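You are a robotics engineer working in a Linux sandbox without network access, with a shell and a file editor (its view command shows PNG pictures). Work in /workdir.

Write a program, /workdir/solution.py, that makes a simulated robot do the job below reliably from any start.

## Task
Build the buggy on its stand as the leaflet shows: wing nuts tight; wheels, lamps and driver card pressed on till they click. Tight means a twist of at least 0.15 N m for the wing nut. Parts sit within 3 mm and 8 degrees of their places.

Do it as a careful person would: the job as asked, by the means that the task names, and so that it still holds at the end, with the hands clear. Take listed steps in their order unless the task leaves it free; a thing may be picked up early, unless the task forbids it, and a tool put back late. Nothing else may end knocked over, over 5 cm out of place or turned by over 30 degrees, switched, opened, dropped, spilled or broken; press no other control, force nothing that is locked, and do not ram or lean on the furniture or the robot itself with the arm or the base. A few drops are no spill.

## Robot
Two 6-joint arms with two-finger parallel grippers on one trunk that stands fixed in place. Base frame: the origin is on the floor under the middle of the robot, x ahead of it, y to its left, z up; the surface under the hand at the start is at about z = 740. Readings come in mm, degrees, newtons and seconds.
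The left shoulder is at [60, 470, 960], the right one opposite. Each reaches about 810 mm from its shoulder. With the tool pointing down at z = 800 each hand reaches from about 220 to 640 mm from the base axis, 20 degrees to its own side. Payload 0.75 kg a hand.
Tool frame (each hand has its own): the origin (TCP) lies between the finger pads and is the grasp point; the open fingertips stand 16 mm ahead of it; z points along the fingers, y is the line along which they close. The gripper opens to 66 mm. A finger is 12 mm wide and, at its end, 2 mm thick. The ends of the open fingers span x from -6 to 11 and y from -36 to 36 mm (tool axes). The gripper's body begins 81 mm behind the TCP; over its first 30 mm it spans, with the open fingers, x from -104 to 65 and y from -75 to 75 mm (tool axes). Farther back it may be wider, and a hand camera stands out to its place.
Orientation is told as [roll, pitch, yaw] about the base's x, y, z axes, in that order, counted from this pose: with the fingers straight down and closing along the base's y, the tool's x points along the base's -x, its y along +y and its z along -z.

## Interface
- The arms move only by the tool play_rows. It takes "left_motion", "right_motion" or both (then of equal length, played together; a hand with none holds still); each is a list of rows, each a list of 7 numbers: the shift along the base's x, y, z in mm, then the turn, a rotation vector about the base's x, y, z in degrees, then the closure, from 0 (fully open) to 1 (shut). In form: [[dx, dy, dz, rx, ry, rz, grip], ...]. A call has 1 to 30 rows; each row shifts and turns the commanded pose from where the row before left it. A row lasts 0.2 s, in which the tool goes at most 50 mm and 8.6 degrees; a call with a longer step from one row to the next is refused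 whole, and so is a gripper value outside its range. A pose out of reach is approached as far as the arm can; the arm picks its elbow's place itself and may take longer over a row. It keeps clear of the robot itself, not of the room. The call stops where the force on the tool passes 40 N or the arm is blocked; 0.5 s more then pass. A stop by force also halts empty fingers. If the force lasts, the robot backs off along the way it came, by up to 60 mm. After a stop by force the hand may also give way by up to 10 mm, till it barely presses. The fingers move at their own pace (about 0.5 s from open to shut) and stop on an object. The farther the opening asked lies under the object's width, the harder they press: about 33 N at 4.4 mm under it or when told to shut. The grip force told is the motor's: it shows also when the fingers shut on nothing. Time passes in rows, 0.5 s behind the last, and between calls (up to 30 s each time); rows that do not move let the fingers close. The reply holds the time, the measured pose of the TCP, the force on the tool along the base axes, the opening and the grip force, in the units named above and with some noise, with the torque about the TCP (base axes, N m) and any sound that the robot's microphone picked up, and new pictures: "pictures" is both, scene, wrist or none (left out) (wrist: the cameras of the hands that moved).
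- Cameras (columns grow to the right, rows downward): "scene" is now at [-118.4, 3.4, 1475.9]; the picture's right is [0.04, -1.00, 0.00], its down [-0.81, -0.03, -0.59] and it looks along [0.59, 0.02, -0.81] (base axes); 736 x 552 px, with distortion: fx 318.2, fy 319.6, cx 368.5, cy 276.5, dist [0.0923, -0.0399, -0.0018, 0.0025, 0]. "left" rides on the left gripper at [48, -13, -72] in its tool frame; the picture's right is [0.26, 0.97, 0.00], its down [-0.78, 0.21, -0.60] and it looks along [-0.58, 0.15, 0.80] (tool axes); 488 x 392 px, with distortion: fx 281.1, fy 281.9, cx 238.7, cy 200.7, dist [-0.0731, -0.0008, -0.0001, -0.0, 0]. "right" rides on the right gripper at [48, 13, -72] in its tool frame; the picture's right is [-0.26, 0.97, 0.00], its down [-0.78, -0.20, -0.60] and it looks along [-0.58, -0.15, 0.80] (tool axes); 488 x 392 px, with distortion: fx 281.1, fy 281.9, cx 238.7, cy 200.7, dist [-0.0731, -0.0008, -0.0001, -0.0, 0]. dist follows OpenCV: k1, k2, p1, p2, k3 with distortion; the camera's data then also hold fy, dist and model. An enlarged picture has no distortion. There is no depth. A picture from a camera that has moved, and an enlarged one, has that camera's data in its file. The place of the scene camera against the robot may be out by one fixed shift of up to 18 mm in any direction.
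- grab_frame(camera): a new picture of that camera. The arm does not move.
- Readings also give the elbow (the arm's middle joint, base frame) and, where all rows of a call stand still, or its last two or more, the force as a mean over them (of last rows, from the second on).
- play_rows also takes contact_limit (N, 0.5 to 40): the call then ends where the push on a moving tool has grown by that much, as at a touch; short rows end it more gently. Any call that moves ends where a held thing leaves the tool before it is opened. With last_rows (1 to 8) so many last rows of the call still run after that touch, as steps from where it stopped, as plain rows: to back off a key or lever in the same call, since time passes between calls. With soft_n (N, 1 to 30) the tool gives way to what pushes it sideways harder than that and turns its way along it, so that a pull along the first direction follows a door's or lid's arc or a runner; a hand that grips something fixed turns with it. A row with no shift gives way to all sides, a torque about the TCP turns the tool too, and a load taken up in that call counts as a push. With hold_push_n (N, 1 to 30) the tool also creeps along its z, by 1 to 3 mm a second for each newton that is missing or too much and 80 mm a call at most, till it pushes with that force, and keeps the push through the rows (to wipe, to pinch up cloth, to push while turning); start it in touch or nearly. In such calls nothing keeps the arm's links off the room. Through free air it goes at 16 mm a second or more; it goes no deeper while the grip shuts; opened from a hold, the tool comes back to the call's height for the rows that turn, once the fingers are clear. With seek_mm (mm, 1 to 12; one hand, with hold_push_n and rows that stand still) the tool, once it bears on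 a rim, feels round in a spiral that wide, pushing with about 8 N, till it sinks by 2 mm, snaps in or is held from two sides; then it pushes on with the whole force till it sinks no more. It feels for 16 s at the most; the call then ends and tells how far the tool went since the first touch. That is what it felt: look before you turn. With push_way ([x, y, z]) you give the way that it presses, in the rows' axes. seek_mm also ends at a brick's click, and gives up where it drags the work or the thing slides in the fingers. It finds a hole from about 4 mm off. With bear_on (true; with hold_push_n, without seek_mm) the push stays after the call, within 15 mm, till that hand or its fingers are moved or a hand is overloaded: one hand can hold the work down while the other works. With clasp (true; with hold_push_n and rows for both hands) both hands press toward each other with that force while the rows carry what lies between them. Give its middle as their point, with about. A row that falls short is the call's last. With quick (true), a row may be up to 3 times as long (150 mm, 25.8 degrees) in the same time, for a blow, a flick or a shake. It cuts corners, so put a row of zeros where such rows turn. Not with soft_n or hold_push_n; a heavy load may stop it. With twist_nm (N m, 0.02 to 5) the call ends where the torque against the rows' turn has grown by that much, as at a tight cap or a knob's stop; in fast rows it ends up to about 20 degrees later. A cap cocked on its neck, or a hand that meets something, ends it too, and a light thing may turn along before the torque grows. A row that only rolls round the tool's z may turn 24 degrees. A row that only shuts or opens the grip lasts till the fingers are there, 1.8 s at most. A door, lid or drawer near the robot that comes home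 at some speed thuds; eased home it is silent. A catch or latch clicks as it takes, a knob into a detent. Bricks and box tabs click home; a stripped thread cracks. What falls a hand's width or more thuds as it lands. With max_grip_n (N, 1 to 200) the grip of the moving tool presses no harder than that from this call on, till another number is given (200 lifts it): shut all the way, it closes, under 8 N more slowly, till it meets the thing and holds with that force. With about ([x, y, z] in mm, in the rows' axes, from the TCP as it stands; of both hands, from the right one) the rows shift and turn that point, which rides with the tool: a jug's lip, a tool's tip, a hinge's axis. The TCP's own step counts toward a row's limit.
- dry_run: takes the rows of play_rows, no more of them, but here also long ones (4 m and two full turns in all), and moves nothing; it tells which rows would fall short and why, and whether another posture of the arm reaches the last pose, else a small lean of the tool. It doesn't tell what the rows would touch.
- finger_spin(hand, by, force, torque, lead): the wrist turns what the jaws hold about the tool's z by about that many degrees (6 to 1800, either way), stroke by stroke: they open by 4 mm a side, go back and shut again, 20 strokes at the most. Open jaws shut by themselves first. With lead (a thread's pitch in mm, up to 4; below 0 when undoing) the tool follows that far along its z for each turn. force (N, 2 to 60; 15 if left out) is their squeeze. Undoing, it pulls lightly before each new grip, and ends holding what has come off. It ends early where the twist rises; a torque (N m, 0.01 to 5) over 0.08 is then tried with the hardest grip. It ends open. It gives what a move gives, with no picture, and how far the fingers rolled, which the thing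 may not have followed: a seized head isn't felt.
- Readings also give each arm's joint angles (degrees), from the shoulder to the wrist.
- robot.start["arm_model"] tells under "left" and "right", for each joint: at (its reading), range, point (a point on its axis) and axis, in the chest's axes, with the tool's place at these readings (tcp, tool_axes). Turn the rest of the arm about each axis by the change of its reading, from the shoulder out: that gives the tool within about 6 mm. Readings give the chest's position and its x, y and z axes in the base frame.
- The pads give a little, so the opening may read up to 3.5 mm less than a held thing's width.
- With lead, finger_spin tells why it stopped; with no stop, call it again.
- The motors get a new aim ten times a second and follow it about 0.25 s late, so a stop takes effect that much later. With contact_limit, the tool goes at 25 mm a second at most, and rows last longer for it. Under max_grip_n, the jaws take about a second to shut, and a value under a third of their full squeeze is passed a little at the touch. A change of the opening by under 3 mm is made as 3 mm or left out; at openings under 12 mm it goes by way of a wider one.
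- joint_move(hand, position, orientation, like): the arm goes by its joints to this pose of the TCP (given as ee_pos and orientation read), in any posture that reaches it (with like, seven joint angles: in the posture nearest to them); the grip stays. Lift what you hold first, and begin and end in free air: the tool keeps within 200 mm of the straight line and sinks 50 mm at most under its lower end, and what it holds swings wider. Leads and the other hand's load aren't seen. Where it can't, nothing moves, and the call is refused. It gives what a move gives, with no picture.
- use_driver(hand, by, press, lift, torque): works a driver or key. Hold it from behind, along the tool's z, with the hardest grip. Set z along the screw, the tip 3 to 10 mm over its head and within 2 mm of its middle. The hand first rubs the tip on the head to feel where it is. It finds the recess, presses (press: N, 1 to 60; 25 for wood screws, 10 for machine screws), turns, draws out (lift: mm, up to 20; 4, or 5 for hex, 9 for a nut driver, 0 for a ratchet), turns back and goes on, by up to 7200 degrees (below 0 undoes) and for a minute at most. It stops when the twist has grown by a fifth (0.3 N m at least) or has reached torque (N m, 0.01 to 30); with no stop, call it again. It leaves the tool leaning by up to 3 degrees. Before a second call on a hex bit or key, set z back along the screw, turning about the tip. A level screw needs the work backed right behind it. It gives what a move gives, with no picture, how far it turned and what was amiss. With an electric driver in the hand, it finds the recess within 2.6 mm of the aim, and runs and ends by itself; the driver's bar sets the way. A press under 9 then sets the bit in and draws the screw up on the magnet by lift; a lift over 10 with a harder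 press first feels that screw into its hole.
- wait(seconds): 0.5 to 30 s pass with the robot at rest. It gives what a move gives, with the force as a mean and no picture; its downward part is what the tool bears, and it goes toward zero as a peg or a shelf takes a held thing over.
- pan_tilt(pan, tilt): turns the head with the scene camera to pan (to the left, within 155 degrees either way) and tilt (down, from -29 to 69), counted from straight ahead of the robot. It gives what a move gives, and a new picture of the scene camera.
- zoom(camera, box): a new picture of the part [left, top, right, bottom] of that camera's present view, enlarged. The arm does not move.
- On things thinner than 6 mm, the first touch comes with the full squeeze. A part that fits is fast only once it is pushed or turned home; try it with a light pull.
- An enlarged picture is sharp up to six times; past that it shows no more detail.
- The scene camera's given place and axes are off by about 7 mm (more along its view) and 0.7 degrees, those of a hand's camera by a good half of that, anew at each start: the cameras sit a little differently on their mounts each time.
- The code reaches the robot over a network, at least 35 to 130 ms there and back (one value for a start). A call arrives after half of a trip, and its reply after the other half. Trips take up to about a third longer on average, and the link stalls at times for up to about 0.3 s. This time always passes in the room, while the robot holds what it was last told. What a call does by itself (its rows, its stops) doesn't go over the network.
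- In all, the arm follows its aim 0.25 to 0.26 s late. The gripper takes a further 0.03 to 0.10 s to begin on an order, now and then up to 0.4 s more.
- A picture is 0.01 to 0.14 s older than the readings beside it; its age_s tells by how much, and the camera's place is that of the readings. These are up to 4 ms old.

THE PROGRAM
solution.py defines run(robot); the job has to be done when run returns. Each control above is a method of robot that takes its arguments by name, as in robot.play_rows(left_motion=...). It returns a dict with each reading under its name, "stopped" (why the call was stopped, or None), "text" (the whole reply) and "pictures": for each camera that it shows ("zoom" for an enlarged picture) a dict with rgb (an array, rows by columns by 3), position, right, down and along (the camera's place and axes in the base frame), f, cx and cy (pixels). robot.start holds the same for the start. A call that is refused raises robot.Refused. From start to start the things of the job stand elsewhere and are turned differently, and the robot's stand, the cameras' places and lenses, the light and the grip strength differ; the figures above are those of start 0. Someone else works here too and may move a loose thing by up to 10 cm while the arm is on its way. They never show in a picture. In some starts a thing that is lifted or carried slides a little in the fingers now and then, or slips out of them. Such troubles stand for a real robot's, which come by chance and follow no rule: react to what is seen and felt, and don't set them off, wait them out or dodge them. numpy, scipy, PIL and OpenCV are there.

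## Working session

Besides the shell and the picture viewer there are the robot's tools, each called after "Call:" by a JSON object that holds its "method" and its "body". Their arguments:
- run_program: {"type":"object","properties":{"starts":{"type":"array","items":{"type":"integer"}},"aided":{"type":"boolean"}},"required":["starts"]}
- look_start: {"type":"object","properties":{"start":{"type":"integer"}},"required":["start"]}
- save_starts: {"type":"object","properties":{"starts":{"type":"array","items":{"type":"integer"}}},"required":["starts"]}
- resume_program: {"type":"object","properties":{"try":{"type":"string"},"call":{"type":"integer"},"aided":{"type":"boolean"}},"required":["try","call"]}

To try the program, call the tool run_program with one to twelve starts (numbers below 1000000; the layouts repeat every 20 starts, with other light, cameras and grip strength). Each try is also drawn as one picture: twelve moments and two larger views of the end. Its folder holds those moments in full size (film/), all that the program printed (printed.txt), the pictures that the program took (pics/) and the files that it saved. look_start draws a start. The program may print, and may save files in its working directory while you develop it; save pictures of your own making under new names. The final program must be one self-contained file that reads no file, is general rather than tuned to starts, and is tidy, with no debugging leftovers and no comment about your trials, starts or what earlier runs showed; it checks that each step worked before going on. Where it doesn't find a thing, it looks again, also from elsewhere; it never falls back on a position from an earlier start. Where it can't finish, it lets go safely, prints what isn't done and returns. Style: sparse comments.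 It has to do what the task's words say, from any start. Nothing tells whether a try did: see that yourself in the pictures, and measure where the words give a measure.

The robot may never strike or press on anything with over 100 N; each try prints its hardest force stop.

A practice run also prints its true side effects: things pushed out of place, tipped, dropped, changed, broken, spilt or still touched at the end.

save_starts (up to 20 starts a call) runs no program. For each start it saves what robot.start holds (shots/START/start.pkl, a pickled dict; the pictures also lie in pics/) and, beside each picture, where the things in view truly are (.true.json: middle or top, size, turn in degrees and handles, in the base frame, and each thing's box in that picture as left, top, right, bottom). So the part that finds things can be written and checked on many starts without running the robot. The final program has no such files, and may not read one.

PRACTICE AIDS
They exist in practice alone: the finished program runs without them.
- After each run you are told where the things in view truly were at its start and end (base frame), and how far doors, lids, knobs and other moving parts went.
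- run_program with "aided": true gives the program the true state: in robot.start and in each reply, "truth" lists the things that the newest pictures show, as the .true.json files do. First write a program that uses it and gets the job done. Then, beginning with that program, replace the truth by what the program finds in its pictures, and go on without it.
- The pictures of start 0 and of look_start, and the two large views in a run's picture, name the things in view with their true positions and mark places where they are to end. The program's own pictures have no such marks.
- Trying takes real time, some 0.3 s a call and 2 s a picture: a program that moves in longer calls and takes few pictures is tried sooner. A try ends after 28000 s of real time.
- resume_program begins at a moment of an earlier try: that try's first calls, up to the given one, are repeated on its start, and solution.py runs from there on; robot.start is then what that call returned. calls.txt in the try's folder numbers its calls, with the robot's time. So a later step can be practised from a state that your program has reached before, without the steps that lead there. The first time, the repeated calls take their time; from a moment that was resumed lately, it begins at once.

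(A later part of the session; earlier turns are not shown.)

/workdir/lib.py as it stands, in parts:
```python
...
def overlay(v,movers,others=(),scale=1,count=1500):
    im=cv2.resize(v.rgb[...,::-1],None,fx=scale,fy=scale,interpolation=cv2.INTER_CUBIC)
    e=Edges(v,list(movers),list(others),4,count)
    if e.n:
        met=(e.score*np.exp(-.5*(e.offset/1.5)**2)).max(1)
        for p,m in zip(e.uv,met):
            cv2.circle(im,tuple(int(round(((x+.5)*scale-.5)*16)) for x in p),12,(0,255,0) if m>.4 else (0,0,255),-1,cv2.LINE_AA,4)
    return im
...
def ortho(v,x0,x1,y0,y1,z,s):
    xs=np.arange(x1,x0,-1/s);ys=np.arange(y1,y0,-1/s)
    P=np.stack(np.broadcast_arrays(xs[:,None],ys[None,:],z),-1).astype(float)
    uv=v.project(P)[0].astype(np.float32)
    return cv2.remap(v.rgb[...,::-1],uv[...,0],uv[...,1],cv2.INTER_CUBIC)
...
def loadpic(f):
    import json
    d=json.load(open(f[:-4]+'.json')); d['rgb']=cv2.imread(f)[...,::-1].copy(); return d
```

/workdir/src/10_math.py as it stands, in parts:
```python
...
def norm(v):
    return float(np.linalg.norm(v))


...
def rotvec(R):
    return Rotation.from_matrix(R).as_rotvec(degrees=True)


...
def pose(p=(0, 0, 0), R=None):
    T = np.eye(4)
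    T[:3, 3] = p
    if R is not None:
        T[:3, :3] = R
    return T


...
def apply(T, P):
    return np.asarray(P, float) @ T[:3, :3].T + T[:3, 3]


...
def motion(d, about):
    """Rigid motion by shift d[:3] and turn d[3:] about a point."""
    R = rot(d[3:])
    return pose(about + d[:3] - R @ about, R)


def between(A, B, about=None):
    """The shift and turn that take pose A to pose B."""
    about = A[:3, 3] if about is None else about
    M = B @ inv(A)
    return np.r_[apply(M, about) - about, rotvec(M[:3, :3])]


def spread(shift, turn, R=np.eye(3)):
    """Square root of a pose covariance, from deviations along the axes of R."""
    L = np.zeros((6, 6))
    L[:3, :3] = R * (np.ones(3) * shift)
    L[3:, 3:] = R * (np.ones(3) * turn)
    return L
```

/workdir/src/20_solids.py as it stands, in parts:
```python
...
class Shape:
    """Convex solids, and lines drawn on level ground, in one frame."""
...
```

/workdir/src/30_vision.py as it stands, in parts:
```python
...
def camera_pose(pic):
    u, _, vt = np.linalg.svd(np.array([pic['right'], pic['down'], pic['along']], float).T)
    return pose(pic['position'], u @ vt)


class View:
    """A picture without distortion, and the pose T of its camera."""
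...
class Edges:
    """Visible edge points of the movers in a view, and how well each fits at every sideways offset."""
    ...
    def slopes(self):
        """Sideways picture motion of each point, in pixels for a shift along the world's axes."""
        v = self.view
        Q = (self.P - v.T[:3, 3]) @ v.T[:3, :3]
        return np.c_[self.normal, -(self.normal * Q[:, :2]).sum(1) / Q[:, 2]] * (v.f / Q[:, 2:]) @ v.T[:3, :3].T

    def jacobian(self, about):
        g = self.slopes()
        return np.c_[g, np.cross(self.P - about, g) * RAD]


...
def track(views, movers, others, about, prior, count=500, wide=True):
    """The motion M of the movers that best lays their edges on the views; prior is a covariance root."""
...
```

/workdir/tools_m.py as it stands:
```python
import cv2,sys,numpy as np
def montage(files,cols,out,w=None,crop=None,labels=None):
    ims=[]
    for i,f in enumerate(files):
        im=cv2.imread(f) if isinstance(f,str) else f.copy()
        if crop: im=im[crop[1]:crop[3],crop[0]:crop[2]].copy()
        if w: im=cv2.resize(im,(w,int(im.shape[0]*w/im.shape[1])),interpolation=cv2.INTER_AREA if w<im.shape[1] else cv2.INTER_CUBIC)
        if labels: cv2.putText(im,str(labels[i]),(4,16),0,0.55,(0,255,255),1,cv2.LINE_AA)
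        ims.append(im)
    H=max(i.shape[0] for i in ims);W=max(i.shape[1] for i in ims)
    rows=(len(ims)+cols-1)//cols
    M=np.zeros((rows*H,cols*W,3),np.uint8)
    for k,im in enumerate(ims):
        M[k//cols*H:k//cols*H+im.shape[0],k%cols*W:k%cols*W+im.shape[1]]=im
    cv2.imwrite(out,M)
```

View /workdir/tmp/a.png

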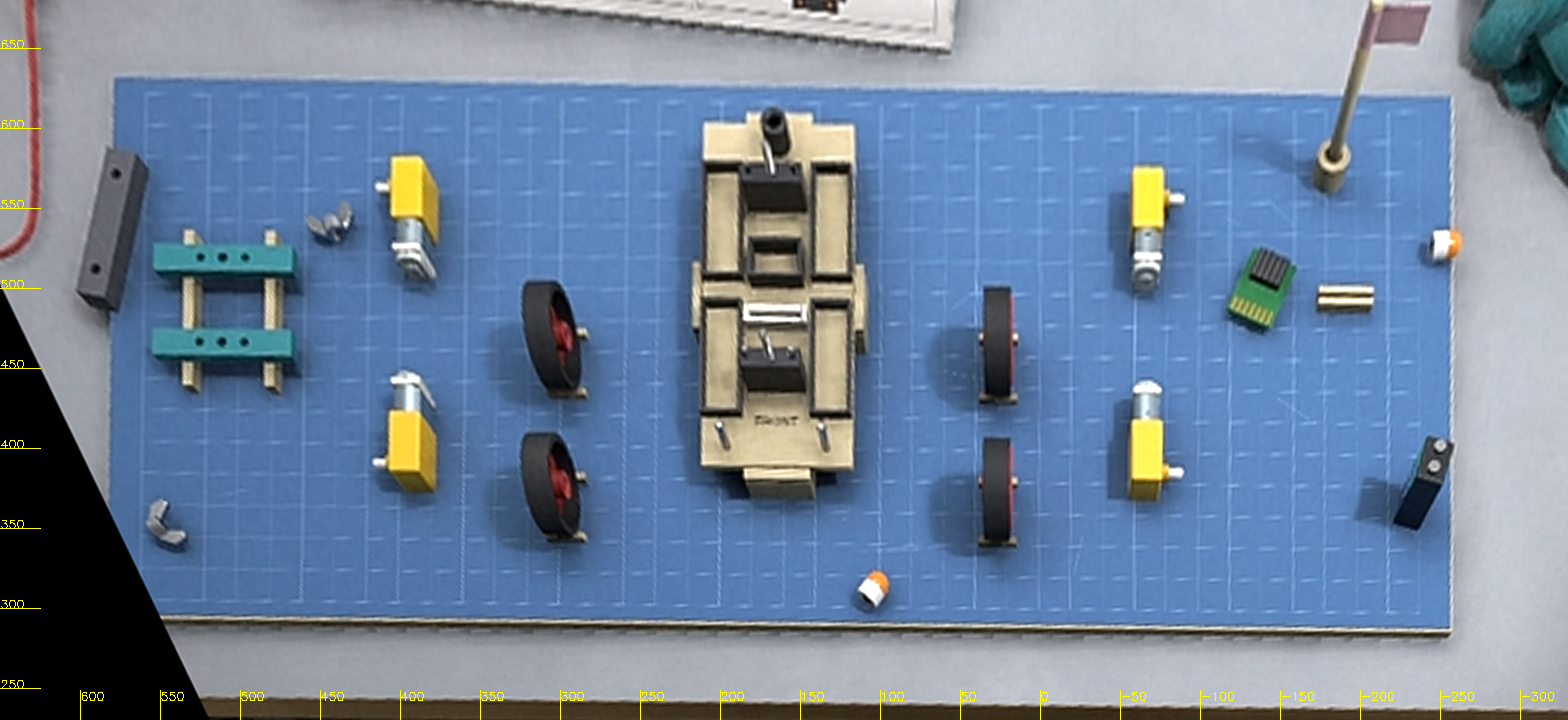

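```bash
cd /workdir; cat > pmodel.py <<'EOF'
from lib import *
BLUE,TAN,DARK,TYRE,RED=(65,100,150),(190,170,120),(58,58,64),(48,46,46),(130,36,42)
YELLOW,STEEL,WHITE,TEAL,GREY=(212,162,26),(135,140,148),(215,212,205),(55,135,135),(96,96,104)
GREEN,AMBER,TABLE,HOLE,GOLD,PINK=(55,130,75),(228,120,24),(150,150,152),(18,20,24),(225,185,70),(150,115,130)
P0=dict(mx=170,my=420,gx=0,gy=0,mt=1.5,
 c0=-103,c1=103,cw=46,ct=26,cth=4,
 pi=5,po=73,pyi=21,pyo=45.5,pw=2,ph=6,
 bx=57,bhx=7,bhy=18,bh=21,sr=2.5,sh=42,dy=13,dr=2,dh=27,
 fx=-92,fy=30,fr=2.2,fh=20,
 sx=-12,shx=4.5,shy=17.5,sh2=7,six=1.6,siy=15,
 tx=22,thx=11.5,thy=15.5,tw=2,th=9,
 kx=92,kr=7.5,ki=4.6,kh=15,
 e0=-111,ehy=20,eh=26,shx2=20,sy1=53,
 hx=22,hy=-353,hl=17,hw=5.5,hg=1.7,hh=7,
 qx=110,qy=-340,qr=9,qh=14,
 r0=-35,r1=61,ry=340,rd=24,rw=3,rh=8,
 wd=15,wl=12,ww=2,wh=5)
def frame(x,y,hx,hy,w,z0,z1,col,wy=None):
    wy=w if wy is None else wy
    return [box(x-hx,x+hx,y-hy,y-hy+wy,z0,z1,col),box(x-hx,x+hx,y+hy-wy,y+hy,z0,z1,col),
            box(x-hx,x-hx+w,y-hy+wy,y+hy-wy,z0,z1,col),box(x+hx-w,x+hx,y-hy+wy,y+hy-wy,z0,z1,col)]
class A:
    def __init__(s,d): s.__dict__.update(d)
def board(d):
    p=A(d)
    S=[box(-p.mx+p.gx,p.mx+p.gx,-p.my+p.gy,p.my+p.gy,-.3,0,BLUE),box(-p.mx+p.gx,p.mx+p.gx,-p.my+p.gy,p.my+p.gy,-9,-.3,TAN,trust=.1),box(-215,500,-700,680,-40,-9,TABLE,trust=0)]
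    S+=[box(p.e0,p.c0-.3,-p.ehy,p.ehy,0,p.eh,TAN),box(p.c1+.3,-p.e0,-p.ehy,p.ehy,0,p.eh,TAN),box(-p.shx2,p.shx2,p.cw+.3,p.sy1,0,p.eh,TAN),box(-p.shx2,p.shx2,-p.sy1,-p.cw-.3,0,p.eh,TAN)]
    S+=[box(p.hx+a,p.hx+b,p.hy-p.hl,p.hy+p.hl,0,p.hh,TAN) for a,b in((-p.hw,-p.hg),(p.hg,p.hw))]
    S+=[rod((p.qx,p.qy),p.qr,0,p.qh,TAN)]
    S+=[box(p.r0,p.r1,p.ry+s*p.rd-p.rw,p.ry+s*p.rd+p.rw,0,p.rh,TAN) for s in(-1,1)]
    S+=[box(x+s*p.wd-p.ww,x+s*p.wd+p.ww,y-p.wl,y+p.wl,0,p.wh,TAN) for s in(-1,1) for x in(-107,-17) for y in(-134,134)]
    L=[[(x+p.gx,-400+p.gy,0),(x+p.gx,400+p.gy,0)] for x in range(-160,161,20)]+[[(-160+p.gx,y+p.gy,0),(160+p.gx,y+p.gy,0)] for y in range(-400,401,20)]
    return Shape(S,L)
def chassis(d):
    p=A(d);t=p.ct
    S=[box(p.c0,p.c1,-p.cw,p.cw,t-p.cth,t,TAN)]
    for a in(-1,1):
        for b in(-1,1): S+=frame(a*(p.pi+p.po)/2,b*(p.pyi+p.pyo)/2,(p.po-p.pi)/2,(p.pyo-p.pyi)/2,p.pw,t,t+p.ph,DARK)
        S+=[box(a*p.bx-p.bhx,a*p.bx+p.bhx,-p.bhy,p.bhy,t,t+p.bh,DARK),rod((a*p.bx,0),p.sr,t+p.bh,t+p.sh,STEEL,sides=12,trust=.5)]
        S+=[rod((a*p.bx,b*p.dy),p.dr,t+p.bh,t+p.dh,STEEL,sides=12,trust=.3) for b in(-1,1)]
        S+=[rod((p.fx,a*p.fy),p.fr,t,t+p.fh,(110,110,110),sides=12,trust=.5)]
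    S+=frame(p.sx,0,p.shx,p.shy,p.shx-p.six,t,t+p.sh2,(250,248,240),p.shy-p.siy)+frame(p.tx,0,p.thx,p.thy,p.tw,t,t+p.th,DARK)
    S+=[rod((p.kx,0),p.kr,t,t+p.kh,DARK),rod((p.kx,0),p.ki,t+p.kh,t+p.kh+.02,HOLE)]
    return Shape(S)
EOF
cat > t1.py <<'EOF'
from pmodel import *
import time
TB=pose((470,150,749))
B,C=board(P0),chassis(P0)
v=View(loadpic('runs/004_start2/pics/003_zoom.png'))
t=time.time()
f=track([v],[(B,TB)],[(C,TB)],v.T[:3,3],spread(10,.7)); v.T=inv(f.M)@v.T; print(f.quality,between(np.eye(4),f.M,v.T[:3,3]),time.time()-t)
cv2.imwrite('tmp/a.png',overlay(v,[(B,TB),(C,TB)],scale=2.6,count=4000)[380:1150])
v=View(loadpic('runs/003_start0/pics/006_zoom.png'));TB=pose((470,50,749))
f=track([v],[(B,TB)],[(C,TB)],v.T[:3,3],spread(10,.7)); print(f.quality)
v=View(loadpic('runs/003_start0/pics/007_zoom.png'));v.T=inv(f.M)@v.T
cv2.imwrite('tmp/b.png',overlay(v,[(B,TB),(C,TB)],scale=2,count=4000)[:950,400:1200])
EOF
python3 t1.py
```

```text
0.49646017973322615 [ 4.13  3.59  3.27  0.7   0.92 -0.2 ] 0.11460351943969727
0.5134817934414926
```

View /workdir/tmp/a.png

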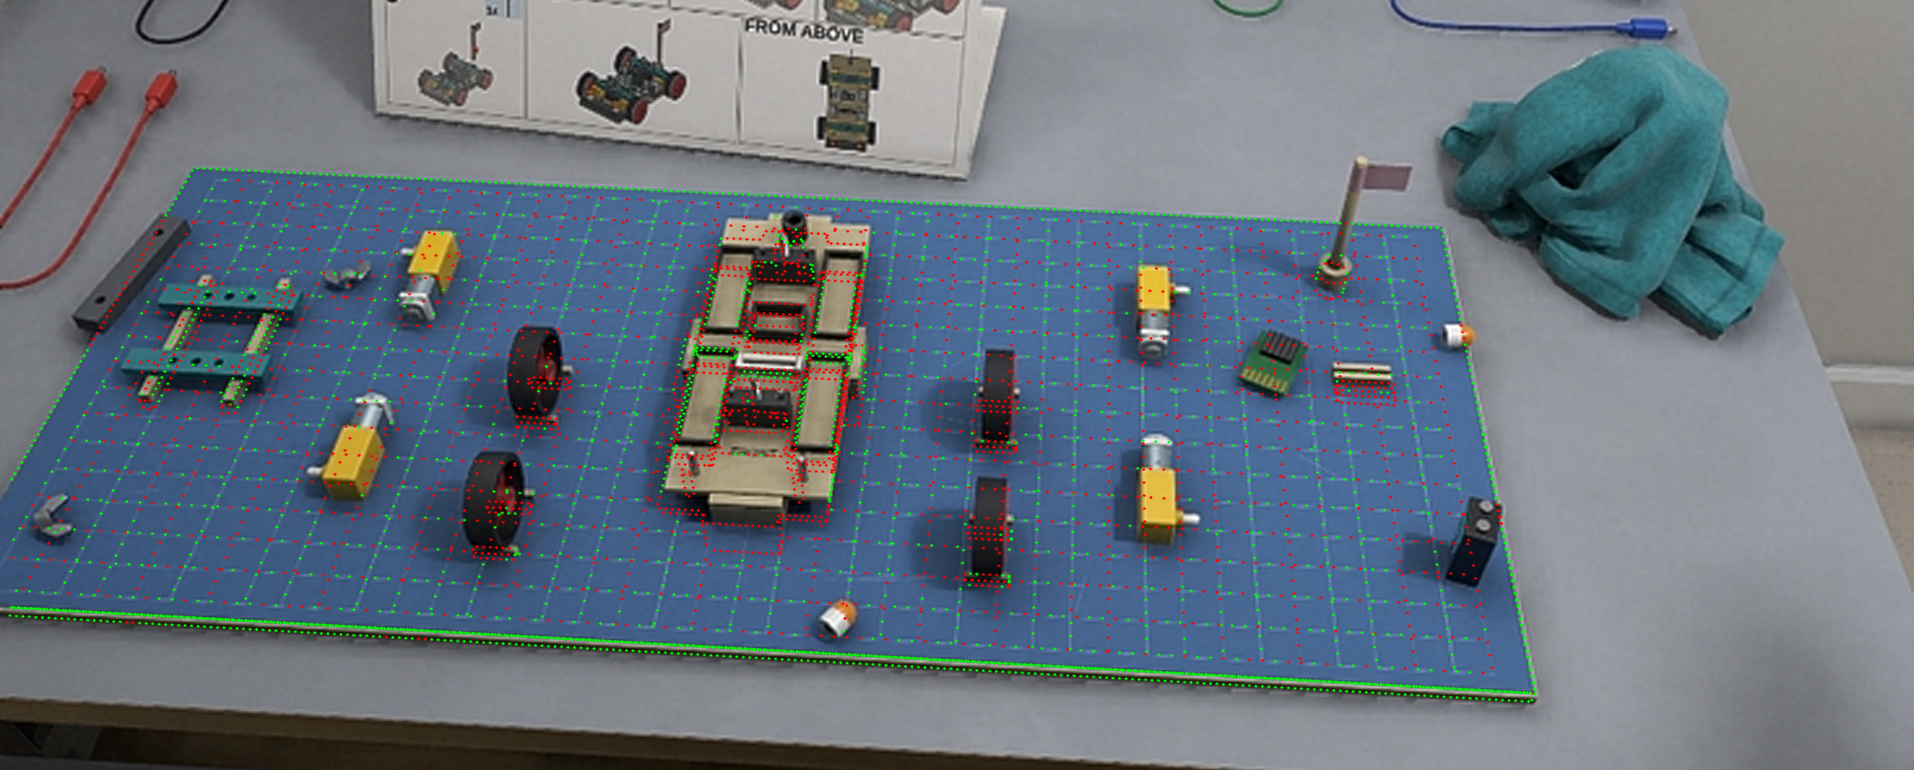

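View /workdir/tmp/b.png

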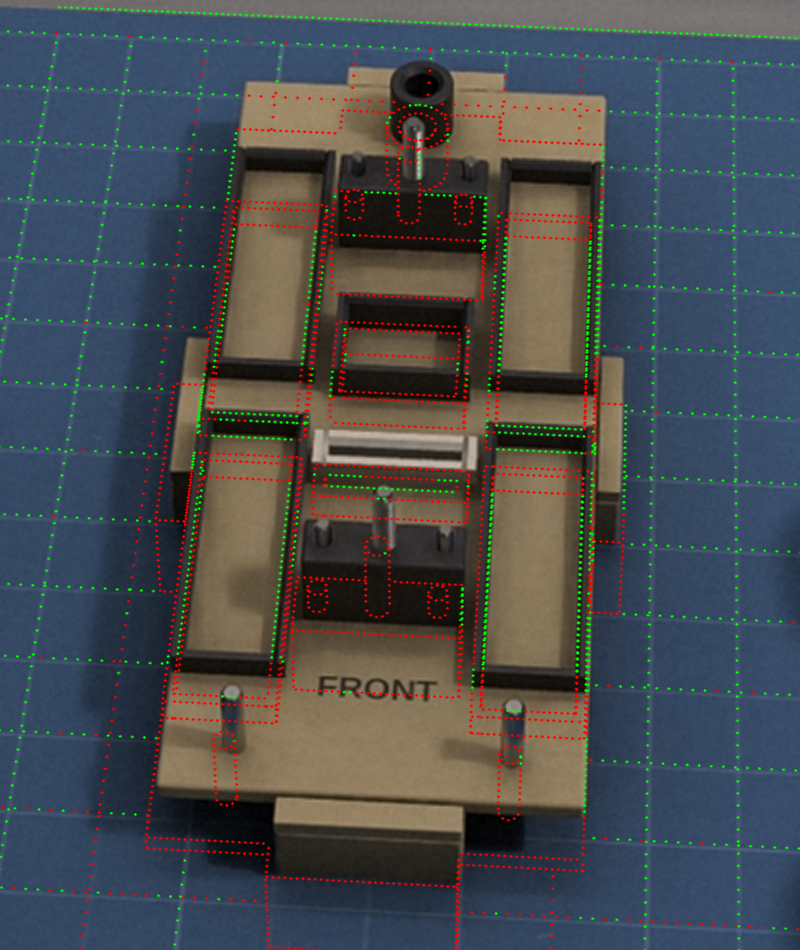

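```bash
cd /workdir; cat > t2.py <<'EOF'
from pmodel import *
from scipy.signal import find_peaks
import scipy.ndimage as nd
CXY={0:(470,50),1:(470,50),2:(470,150),3:(520,50),4:(470,0),5:(470,100),6:(570,100),7:(470,100),8:(520,0),9:(470,0),10:(470,0),11:(470,50),12:(420,50),13:(520,0),14:(520,0),15:(470,0),16:(470,100),17:(420,50),18:(520,100),19:(470,50)}
B=Shape(board(P0).solids[:3])
acc=[]
for s in range(20):
    d=glob.glob(f'runs/00[45]_start{s}')[0]; TB=pose((*CXY[s],749))
    v=View(loadpic(d+'/pics/003_zoom.png'))
    f=track([v],[(B,TB)],[],v.T[:3,3],spread(10,.7)); v.T=inv(TB)@inv(f.M)@v.T
    im=ortho(v,-190,190,-440,440,0,2).astype(float); acc.append(im/np.median(im[...,0])*150)
im=np.median(acc,0); g=im.mean(2)
cv2.imwrite('tmp/a.png',np.clip((im-90)*1.8+110,0,255).astype(np.uint8))
h=g-nd.median_filter(g,9)
for ax,o in((0,440),(1,190)):
    p=nd.gaussian_filter1d(np.clip(h,-3,8).mean(ax),1); k,_=find_peaks(p,prominence=.15)
    print(np.round(o-(k+.5*(p[k+1]-p[k-1])/(2*p[k]-p[k-1]-p[k+1]))/2,1)); print(np.round(p[k],1))
EOF
python3 t2.py
```

```text
[ 421.9  415.5  400.3  391.2  379.7  372.5  360.6  354.9  341.   328.6  319.7  314.5  308.8  300.   294.6  280.3  266.2  260.6  254.9  240.8  231.4  226.7  219.1  205.2
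  199.8  194.3  180.1  165.9  160.3  152.6  145.9  140.7  132.7  127.1  120.6  104.9   99.5   94.    85.1   79.9   74.5   60.    52.7   45.2   40.1   35.1   28.5   20.6
   11.7   -0.9   -7.2  -17.4  -26.5  -39.1  -44.   -46.   -50.6  -60.1  -65.4  -79.9  -85.  -101.  -115.5 -120.7 -126.1 -130.6 -134.9 -140.4 -151.9 -155.3 -160.4 -174.8
 -180.1 -185.6 -201.2 -212.7 -216.6 -221.1 -226.2 -230.3 -236.2 -240.2 -246.5 -252.1 -260.7 -275.1 -280.4 -285.8 -300.1 -316.2 -321.4 -327.  -341.1 -347.  -356.4 -360.9
 -375.5 -380.8 -386.2 -400.5 -406.  -416.  -422. ]
[ 1.6  0.2  2.2  0.2  0.3  0.8  2.   0.2  1.3  0.3  1.2  0.2  0.4  3.1  0.2  0.7  0.2  2.1  0.4  1.8  0.5  0.9  1.4  0.3  3.2  0.3  1.3  0.2  1.5  0.   0.1  1.6  0.2
  0.6  0.2  0.2  2.8  0.3  0.2  2.4  0.2  0.5  0.4  0.7  1.   0.2  0.4  1.9  0.3  0.5  0.4  1.   0.6  0.3  0.3  0.4  0.6  3.   0.3  2.   0.2  1.3  0.2  3.2  0.8 -0.1
  0.1  0.4  0.3  0.4  2.5  0.2  2.7  0.3  0.7  0.1 -0.   1.6  0.9  0.5  0.2  1.5  0.3  0.3  1.8  0.3  3.7  0.3  0.4  0.3  2.9  0.2  2.3  0.3  0.3  0.9  0.3  3.9  0.3
  1.3  0.1  0.5  5.7]
[ 179.9  172.9  159.8  152.4  139.8  132.9  126.4  119.8  112.1  105.7   99.6   86.4   79.4   72.8   65.5   59.4   51.3   46.    39.1   29.1   19.2   11.4    5.    -1.1
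   -6.6  -11.5  -20.9  -27.   -34.5  -41.1  -55.4  -61.   -69.3  -75.7  -81.1  -86.9  -95.8 -101.2 -106.6 -116.1 -121.2 -135.9 -141.2 -146.5 -156.1 -161.2 -166.5 -171.8
 -179. ]
[0.1 2.1 0.8 0.3 0.6 0.2 0.3 0.8 0.4 0.1 0.9 0.4 1.1 0.3 0.5 1.1 0.6 0.3 1.2 0.4 1.2 0.4 0.3 1.  0.2 0.2 1.1 0.6 0.4 1.4 0.2 1.3 0.4 0.4 1.6 0.3 0.3 1.6 0.2 0.4 1.8 0.3
 2.3 0.3 0.4 2.7 0.6 7.1 0.2]
```

View /workdir/tmp/a.png

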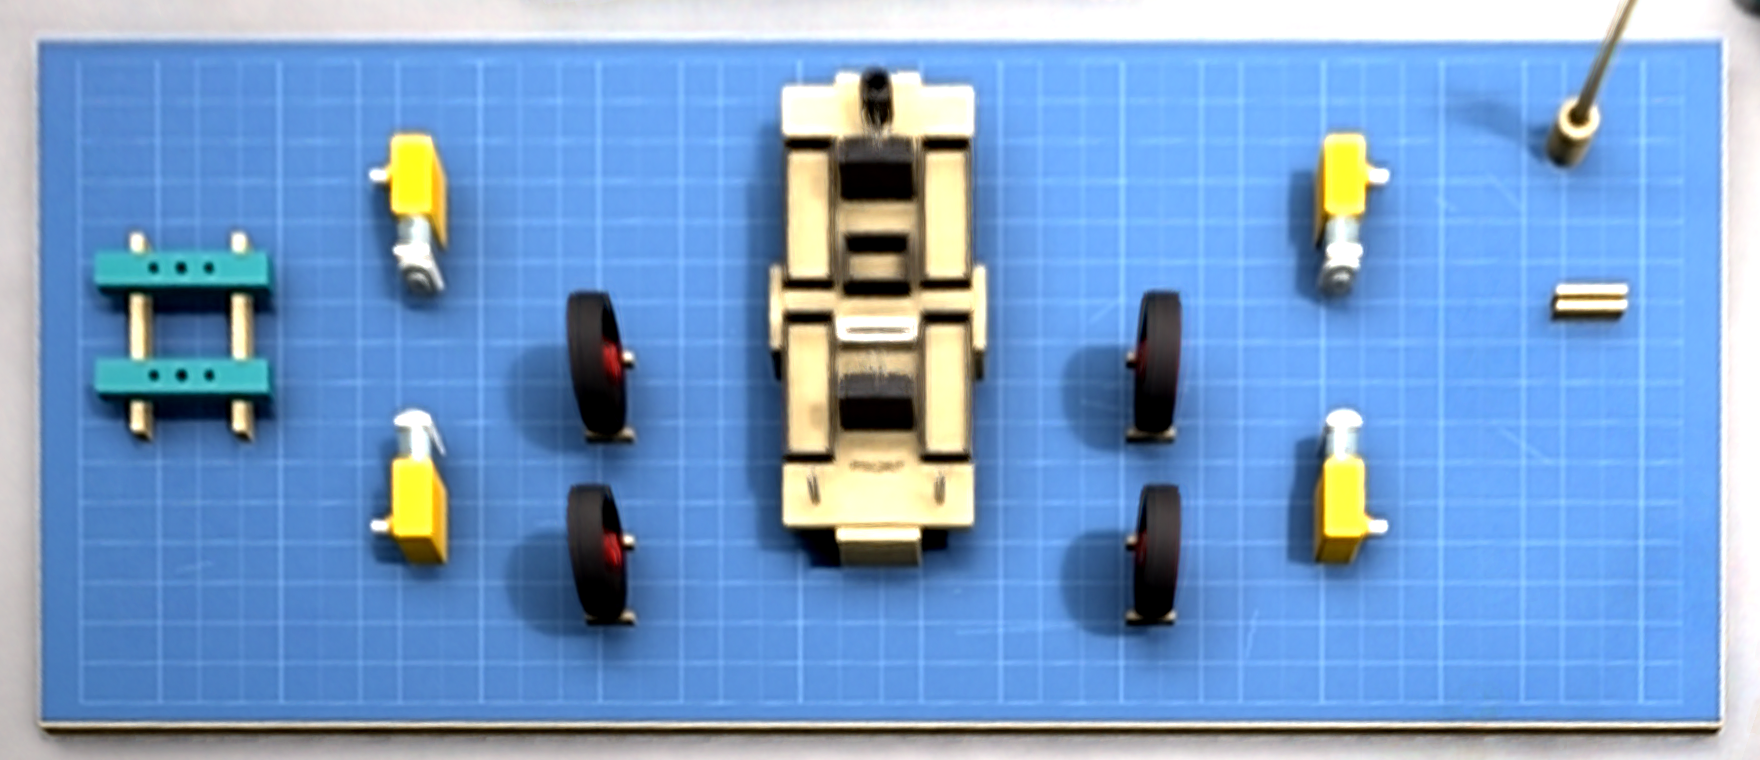

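```bash
cd /workdir; python3 - <<'EOF'
s=open('pmodel.py').read()
s=s.replace("L=[[(x+p.gx,-400+p.gy,0),(x+p.gx,400+p.gy,0)] for x in range(-160,161,20)]+[[(-160+p.gx,y+p.gy,0),(160+p.gx,y+p.gy,0)] for y in range(-400,401,20)]\n    return Shape(S,L)",
"L=[[(x+d['X%d'%x],-400,0),(x+d['X%d'%x],400,0)] for x in range(-160,161,20)]+[[(-160,y+d['Y%d'%y],0),(160,y+d['Y%d'%y],0)] for y in range(-400,401,20)]\n    sh=Shape(S,L); sh.rawlines=np.array(L,float); return sh")
s=s.replace("c0=-103,c1=103","cx=16,c0=-105,c1=105").replace("e0=-111","e0=-112")
s=s.replace("box(p.e0,p.c0-.3,-p.ehy,p.ehy,0,p.eh,TAN),box(p.c1+.3,-p.e0,-p.ehy,p.ehy,0,p.eh,TAN),box(-p.shx2,p.shx2,p.cw+.3,p.sy1,0,p.eh,TAN),box(-p.shx2,p.shx2,-p.sy1,-p.cw-.3,0,p.eh,TAN)",
"box(p.cx+p.e0,p.cx+p.c0-.4,-p.ehy,p.ehy,0,p.eh,TAN),box(p.cx+p.c1+.4,p.cx-p.e0,-p.ehy,p.ehy,0,p.eh,TAN),box(p.cx-p.shx2,p.cx+p.shx2,p.cw+.4,p.sy1,0,p.eh,TAN),box(p.cx-p.shx2,p.cx+p.shx2,-p.sy1,-p.cw-.4,0,p.eh,TAN)")
s=s.replace("hx=22,hy=-353","hx=36,hy=-353").replace("qx=110,qy=-340","qx=110,qy=-340").replace("pi=5,po=73","pi=5,po=75")
s=s.replace("def frame(","P0.update({'X%d'%x:0 for x in range(-160,161,20)}); P0.update({'Y%d'%y:0 for y in range(-400,401,20)})\ndef frame(")
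s+='''
def raw(sh):
    a=np.concatenate([s.a for s in sh.solids]);b=np.concatenate([s.b for s in sh.solids])
    if hasattr(sh,'rawlines'): a=np.r_[a,sh.rawlines[:,0]];b=np.r_[b,sh.rawlines[:,1]]
    return a,b
def bundle(P,free,objs,groups,widths,sig=2.,count=900,others=lambda g:[],verbose=True):
    """objs: list of [builder,T,prior6x6 or None]; groups: list of dict(views,prior,objs(optional idx))"""
    P00=dict(P); nz=len(free)
    for width in widths:
        builders={o[0] for o in objs}; base={b:b(P) for b in builders}; D={}
        for b in builders:
            a0,b0=raw(base[b]); D[b]=[]
            for k in free:
                Q=Watch(P); 
                if k not in USEDK.setdefault(b,None) if USEDK.get(b) else False: D[b].append(None); continue
                Q[k]=P[k]+.01; a1,b1=raw(b(Q)); da,db=(a1-a0)*100,(b1-b0)*100
                D[b].append((da,db) if np.abs(da).max()+np.abs(db).max()>0 else None)
            USEDK[b]={k for k,x in zip(free,D[b]) if x is not None}|{k for k in P if k not in free}
        N=nz+6*len(objs)+6*len(groups); H=np.eye(N); g=np.zeros(N); qs=[]
        sg=np.array([sig[k] if isinstance(sig,dict) else sig for k in free])
        g[:nz]=-np.array([P[k]-P00[k] for k in free])/sg
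        for gi,G in enumerate(groups):
            idx=G.get('objs',range(len(objs))); mv=[(base[objs[i][0]],objs[i][1]) for i in idx]; q=[]
            for v in G['views']:
                e=Edges(v,mv,others(G),int(max(5,width*3)),count)
                if not e.n: continue
                pull=e.score*np.exp(-.5*(e.offset/width)**2); pk=pull.argmax(1); r=np.arange(e.n); w=pull[r,pk]*e.weight; res=e.offset[r,pk]
                q.append((e.score*np.exp(-.5*(e.offset/1.5)**2)).max(1)@e.weight/e.weight.sum())
                J=np.zeros((e.n,N)); sl=e.slopes()
                J[:,nz+6*len(objs)+6*gi:][:,:6]=-e.jacobian(v.T[:3,3])@G['prior']
                for m,i in enumerate(idx):
                    b,T,pr=objs[i]; sel=np.nonzero(e.owner==m)[0]; sh=base[b]
                    if not len(sel): continue
                    if pr is not None: J[sel,nz+6*i:nz+6*i+6]=e.jacobian(T[:3,3])[sel]@pr
                    src=sh.source[e.edge[sel]]; sp=sh.span[e.edge[sel]]; t=(sp[:,0]+(sp[:,1]-sp[:,0])*e.part[sel])[:,None]
                    for k,dd in enumerate(D[b]):
                        if dd is not None: J[sel,k]=((dd[0][src]*(1-t)+dd[1][src]*t)@T[:3,:3].T*sl[sel]).sum(1)*sg[k]
                w=w*.3/width; H+=J.T@(J*w[:,None]); g+=J.T@(w*res)
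            qs.append(np.mean(q) if q else 0); G['q']=qs[-1]
        z=np.linalg.solve(H,g); sd=np.sqrt(np.diag(np.linalg.inv(H)))
        for k,dz,s_ in zip(free,z,sg): P[k]+=dz*s_
        for i,o in enumerate(objs):
            if o[2] is not None: o[1]=motion(o[2]@z[nz+6*i:][:6],o[1][:3,3])@o[1]
        for gi,G in enumerate(groups):
            M=motion(G['prior']@z[nz+6*len(objs)+6*gi:][:6],G['views'][0].T[:3,3])
            for v in G['views']: v.T=M@v.T
        if verbose: print(width,'q',round(np.mean(qs),3),end='; ')
    print()
    return {k:(round(P[k],2),round(s_*x,2)) for k,s_,x in zip(free,sg,sd)}
USEDK={}
class Watch(dict): pass
def handgroups(run,TB):
    d=pickle.load(open(run+'/log.pkl','rb')); G=[]
    for i,r in enumerate(d['log']):
        if not r['pics']: continue
        for c,p in r['pics'].items():
            if c in('left','right'): G.append(dict(hand=c,tag=r['tag'],i=i,rec=r,views=[View(p,inv(TB)@camera_pose(p))],T0=inv(TB)@camera_pose(p),prior=spread(3,1)))
            elif c=='zoom' and G and norm(p['position']-apply(TB,G[-1]['T0'][:3,3]))<3: G[-1]['views'].append(View(p,inv(TB)@camera_pose(p)))
    return G
'''
open('pmodel.py','w').write(s)
EOF
cat > t3.py <<'EOF'
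from pmodel import *
TB=pose((470,150,749)); P=dict(P0)
G=handgroups('runs/007_start2',TB)
B,C=board(P),chassis(P); TC=pose((16,0,0))
for g in G:
    v=g['views'][0]
    f=track([v],[(B,np.eye(4))],[(C,TC)],v.T[:3,3],spread(3,2.0))
    for v in g['views']: v.T=inv(f.M)@v.T
    print(g['i'],g['tag'],round(f.quality,2),between(g['T0'],v.T))
pickle.dump([[v.T for v in g['views']] for g in G],open('tmp/cams.pkl','wb'))
montage([overlay(g['views'][0],[(B,np.eye(4)),(C,TC)],scale=1.5) for g in G[:4]],2,'tmp/a.png')
EOF
python3 t3.py
```

```text
3 chassis 0.44 [ 4.5  -1.7  -1.54 -2.08 -0.17  1.97]
9 chassis 0.36 [ 1.66 -1.28 -2.21 -1.69 -0.06  2.06]
15 chassis 0.4 [ 6.71  1.14  0.69 -2.05 -0.02  2.19]
21 chassis 0.33 [ 2.54  0.82 -2.47 -1.72  0.    1.97]
27 motor 0.47 [ 4.   -0.24 -4.13 -1.11 -0.8   2.39]
31 motor 0.35 [ 1.33 -0.28 -3.33 -0.92 -0.6   2.47]
35 motor 0.52 [ 6.25  3.73 -1.11 -1.64 -0.69  2.52]
39 motor 0.49 [ 3.36  4.1  -2.84 -1.24 -0.68  2.32]
43 wheel 0.45 [ 3.53 -1.24 -2.6  -1.45 -0.4   2.43]
47 wheel 0.33 [ 1.43 -0.91 -1.68 -0.9  -0.29  2.68]
51 wheel 0.37 [ 4.79  2.11  0.61 -2.39  0.01  2.22]
55 wheel 0.46 [ 5.64  2.03 -0.38 -1.78 -0.41  2.52]
59 bar 0.47 [ 4.35  0.46 -4.84 -0.49 -1.08  2.31]
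63 bar 0.33 [ 1.34  1.08 -3.66 -0.47 -1.13  2.48]
67 bar 0.45 [ 6.21  4.99 -2.   -1.01 -1.22  2.32]
71 nut 0.45 [ 3.32  0.56 -5.11 -0.07 -1.14  2.48]
75 nut 0.39 [ 0.14  1.66 -3.57 -0.08 -1.11  2.57]
79 nut 0.71 [ 5.97  6.04 -1.7  -0.63 -0.94  2.64]
83 nut 0.85 [ 4.18  5.68 -2.21 -1.06 -1.03  2.5 ]
87 bumper 0.46 [ 4.    1.14 -5.13 -0.1  -1.29  2.11]
91 bumper 0.54 [ 6.59  3.39 -3.07 -0.61 -1.35  2.29]
95 bumper 0.45 [ 6.65  3.94 -2.25 -0.02 -1.34  2.19]
101 battery 0.48 [ 1.88  1.51  2.8   0.7  -1.25 -1.16]
105 battery 0.71 [ 3.24  4.88  4.85  1.32 -0.55 -0.85]
109 battery 0.31 [ 1.73 -2.53  3.39  0.92 -1.3  -1.3 ]
113 battery 0.36 [ 3.84 -0.8   4.4   1.28 -0.94 -0.9 ]
117 card 0.47 [ 4.46  2.09  5.33  1.71 -0.83 -0.79]
121 card 0.3 [ 1.45 -0.69  1.99  1.4  -1.37 -0.88]
125 holder 0.5 [ 2.29  2.24  2.25  0.55 -1.31 -0.97]
129 holder 0.31 [ 1.85 -1.04  2.46  1.16 -1.49 -0.96]
132 mast 0.55 [-0.06  1.79  2.97  0.8  -1.82 -0.87]
136 mast 0.32 [ 0.66 -1.55  3.13  0.97 -1.81 -1.08]
139 mast 0.27 [ 2.92 -2.9   3.21  0.97 -1.54 -1.09]
144 lamp 0.31 [-1.3   1.04  3.15  1.75 -0.4  -0.85]
146 lamp 0.31 [ 0.47  0.12  3.41  1.53 -0.2  -1.32]
```

View /workdir/tmp/a.png

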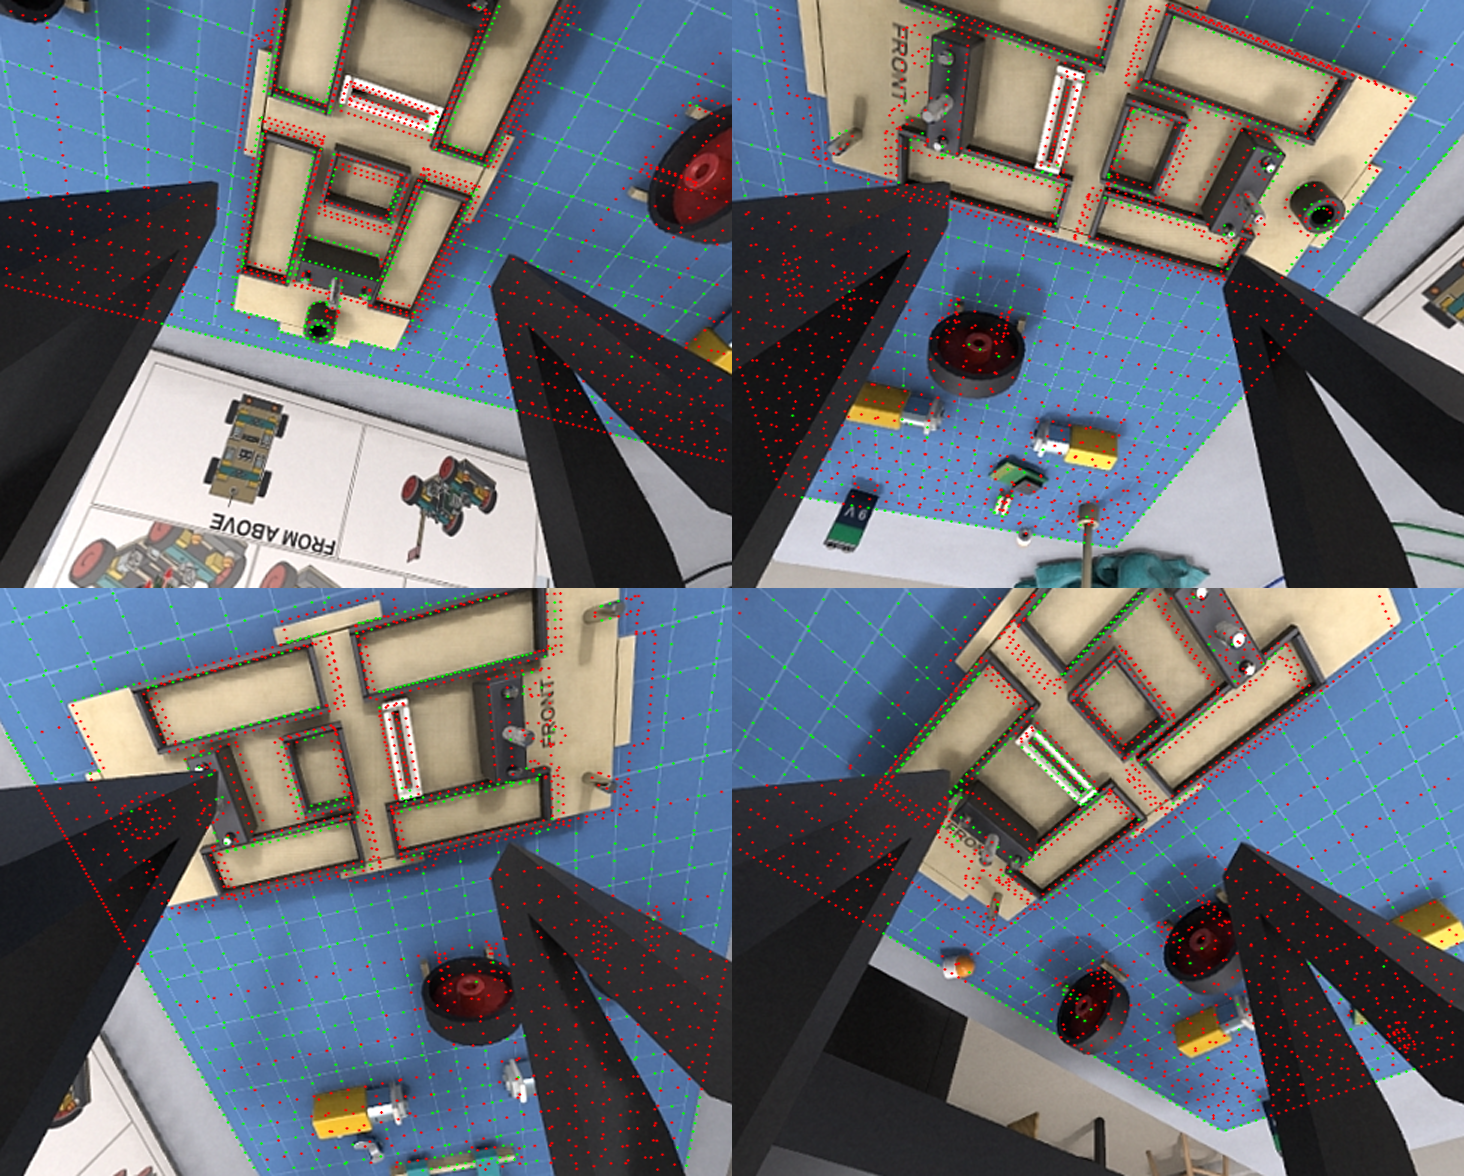

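```bash
cd /workdir; cat > t4.py <<'EOF'
from pmodel import *
TB=pose((470,150,749)); P=dict(P0); P.update(c0=-100,c1=100,cx=19,e0=-107,pi=7,po=74,bx=54,fx=-91,kx=90,tx=21,sx=-15,cw=45,pyo=44.5)
G=handgroups('runs/007_start2',TB)
for g,Ts in zip(G,pickle.load(open('tmp/cams.pkl','rb'))):
    for v,T in zip(g['views'],Ts): v.T=T
CXY={0:(470,50),1:(470,50),2:(470,150),4:(470,0),5:(470,100),7:(470,100),9:(470,0),12:(420,50),17:(420,50)}
B=board(P)
for s in CXY:
    d=glob.glob(f'runs/00[45]_start{s}')[0]; T=pose((*CXY[s],749))
    V=[View(loadpic(d+f'/pics/00{k}_zoom.png')) for k in(3,4,5)]
    f=track(V[:1],[(Shape(B.solids[:3]),T)],[],V[0].T[:3,3],spread(10,.7))
    for v in V: v.T=inv(T)@inv(f.M)@v.T
    G.append(dict(views=V[1:],prior=spread(3,.5),tag='scene'))
objs=[[board,np.eye(4),None],[chassis,pose((P['cx'],0,0)),spread((2,2,1e-3),(1e-3,1e-3,1))]]
grid=[k for k in P if k[0] in'XY']
free=[k for k in P if k not in grid+['mt','gx','gy','cth','c1']]
sig={k:(.6 if k[0]=='Y' else .1) if k in grid else 3 for k in P}
import pmodel
_c,_b=chassis,board
def ch(d): d=dict(d); d['c1']=-d['c0']; return _c(d)
def bo(d): d=dict(d); d['c1']=-d['c0']; return _b(d)
objs[0][0]=bo;objs[1][0]=ch
r=bundle(P,grid+free,objs,G,[10,8,6,5,4,3,2,1.5,1.2,1,1],sig,count=600)
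print({k:v for k,v in r.items() if k not in grid}); print([r[k][0] for k in grid]); print(objs[1][1][:3,3],rotvec(objs[1][1][:3,:3]))
P['c1']=-P['c0']
pickle.dump((P,objs[1][1],[[v.T for v in g['views']] for g in G]),open('tmp/fit1.pkl','wb'))
mv=[(board(P),np.eye(4)),(chassis(P),objs[1][1])]
montage([overlay(G[i]['views'][j],mv,scale=1.5) for i,j in((0,3),(1,1),(1,3),(2,1))],2,'tmp/a.png')
EOF
time python3 t4.py | sed 's/np.float64//g'
```

```text
10 q 0.439; 8 q 0.571; 6 q 0.596; 5 q 0.602; 4 q 0.604; 3 q 0.608; 2 q 0.61; 1.5 q 0.612; 1.2 q 0.613; 1 q 0.614; 1 q 0.615; 
{'mx': ((169.5), (0.04)), 'my': ((420.93), (0.11)), 'cx': ((20.32), (0.07)), 'c0': ((-105.3), (0.08)), 'cw': ((46.14), (0.05)), 'ct': ((21.06), (0.08)), 'pi': ((6.89), (0.03)), 'po': ((76.78), (0.06)), 'pyi': ((20.58), (0.02)), 'pyo': ((45.93), (0.04)), 'pw': ((2.67), (0.03)), 'ph': ((5.62), (0.08)), 'bx': ((55.45), (0.05)), 'bhx': ((5.78), (0.03)), 'bhy': ((17.89), (0.05)), 'bh': ((21.55), (0.13)), 'sr': ((2.48), (0.09)), 'sh': ((38.38), (0.47)), 'dy': ((13.62), (0.14)), 'dr': ((1.21), (0.11)), 'dh': ((27.6), (0.44)), 'fx': ((-94.65), (0.2)), 'fy': ((30.2), (0.14)), 'fr': ((2.44), (0.11)), 'fh': ((18.25), (0.55)), 'sx': ((-18.15), (0.04)), 'shx': ((4.81), (0.04)), 'shy': ((18.88), (0.08)), 'sh2': ((7.73), (0.16)), 'six': ((1.49), (0.05)), 'siy': ((16.92), (0.18)), 'tx': ((15.11), (0.04)), 'thx': ((11.84), (0.04)), 'thy': ((16.31), (0.06)), 'tw': ((2.5), (0.06)), 'th': ((9.85), (0.18)), 'kx': ((91.81), (0.19)), 'kr': ((8.03), (0.09)), 'ki': ((4.4), (0.11)), 'kh': ((14.95), (0.28)), 'e0': ((-112.7), (0.13)), 'ehy': ((20.08), (0.11)), 'eh': ((20.04), (0.16)), 'shx2': ((20.03), (0.1)), 'sy1': ((52.31), (0.07)), 'hx': ((35.54), (0.05)), 'hy': ((-352.06), (0.12)), 'hl': ((17.1), (0.07)), 'hw': ((5.51), (0.04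)), 'hg': ((1.52), (0.04)), 'hh': ((7.72), (0.18)), 'qx': ((116.13), (0.06)), 'qy': ((-341.97), (0.11)), 'qr': ((10.06), (0.03)), 'qh': ((15.72), (0.18)), 'r0': ((-29.99), (0.07)), 'r1': ((66.61), (0.1)), 'ry': ((342.19), (0.1)), 'rd': ((25.21), (0.03)), 'rw': ((2.96), (0.02)), 'rh': ((7.94), (0.09)), 'wd': ((12.33), (0.06)), 'wl': ((11.23), (0.11)), 'ww': ((1.89), (0.05)), 'wh': ((4.99), (0.28))}
[(0.19), (0.08), (0.06), (0.09), (0.05), (0.02), (0.0), (-0.03), (-0.04), (-0.06), (-0.05), (-0.08), (-0.11), (-0.14), (-0.15), (-0.19), (-0.27), (-0.87), (-1.12), (-1.34), (-0.76), (-1.03), (-0.37), (-0.66), (-0.9), (-0.35), (-0.62), (-0.68), (-0.42), (-0.69), (-0.14), (-0.42), (-0.73), (-0.17), (-0.4), (-0.49), (-0.12), (-0.37), (0.2), (-0.08), (-0.23), (0.22), (-0.05), (0.5), (0.33), (0.12), (0.66), (0.37), (-0.11), (0.74), (0.48), (1.04), (0.67), (0.42), (0.99), (0.75), (0.66), (1.09)]
[20.31  0.09 -0.  ] [-0.   -0.    0.03]
real	0m27.772s
user	0m48.510s
sys	0m0.412s
```

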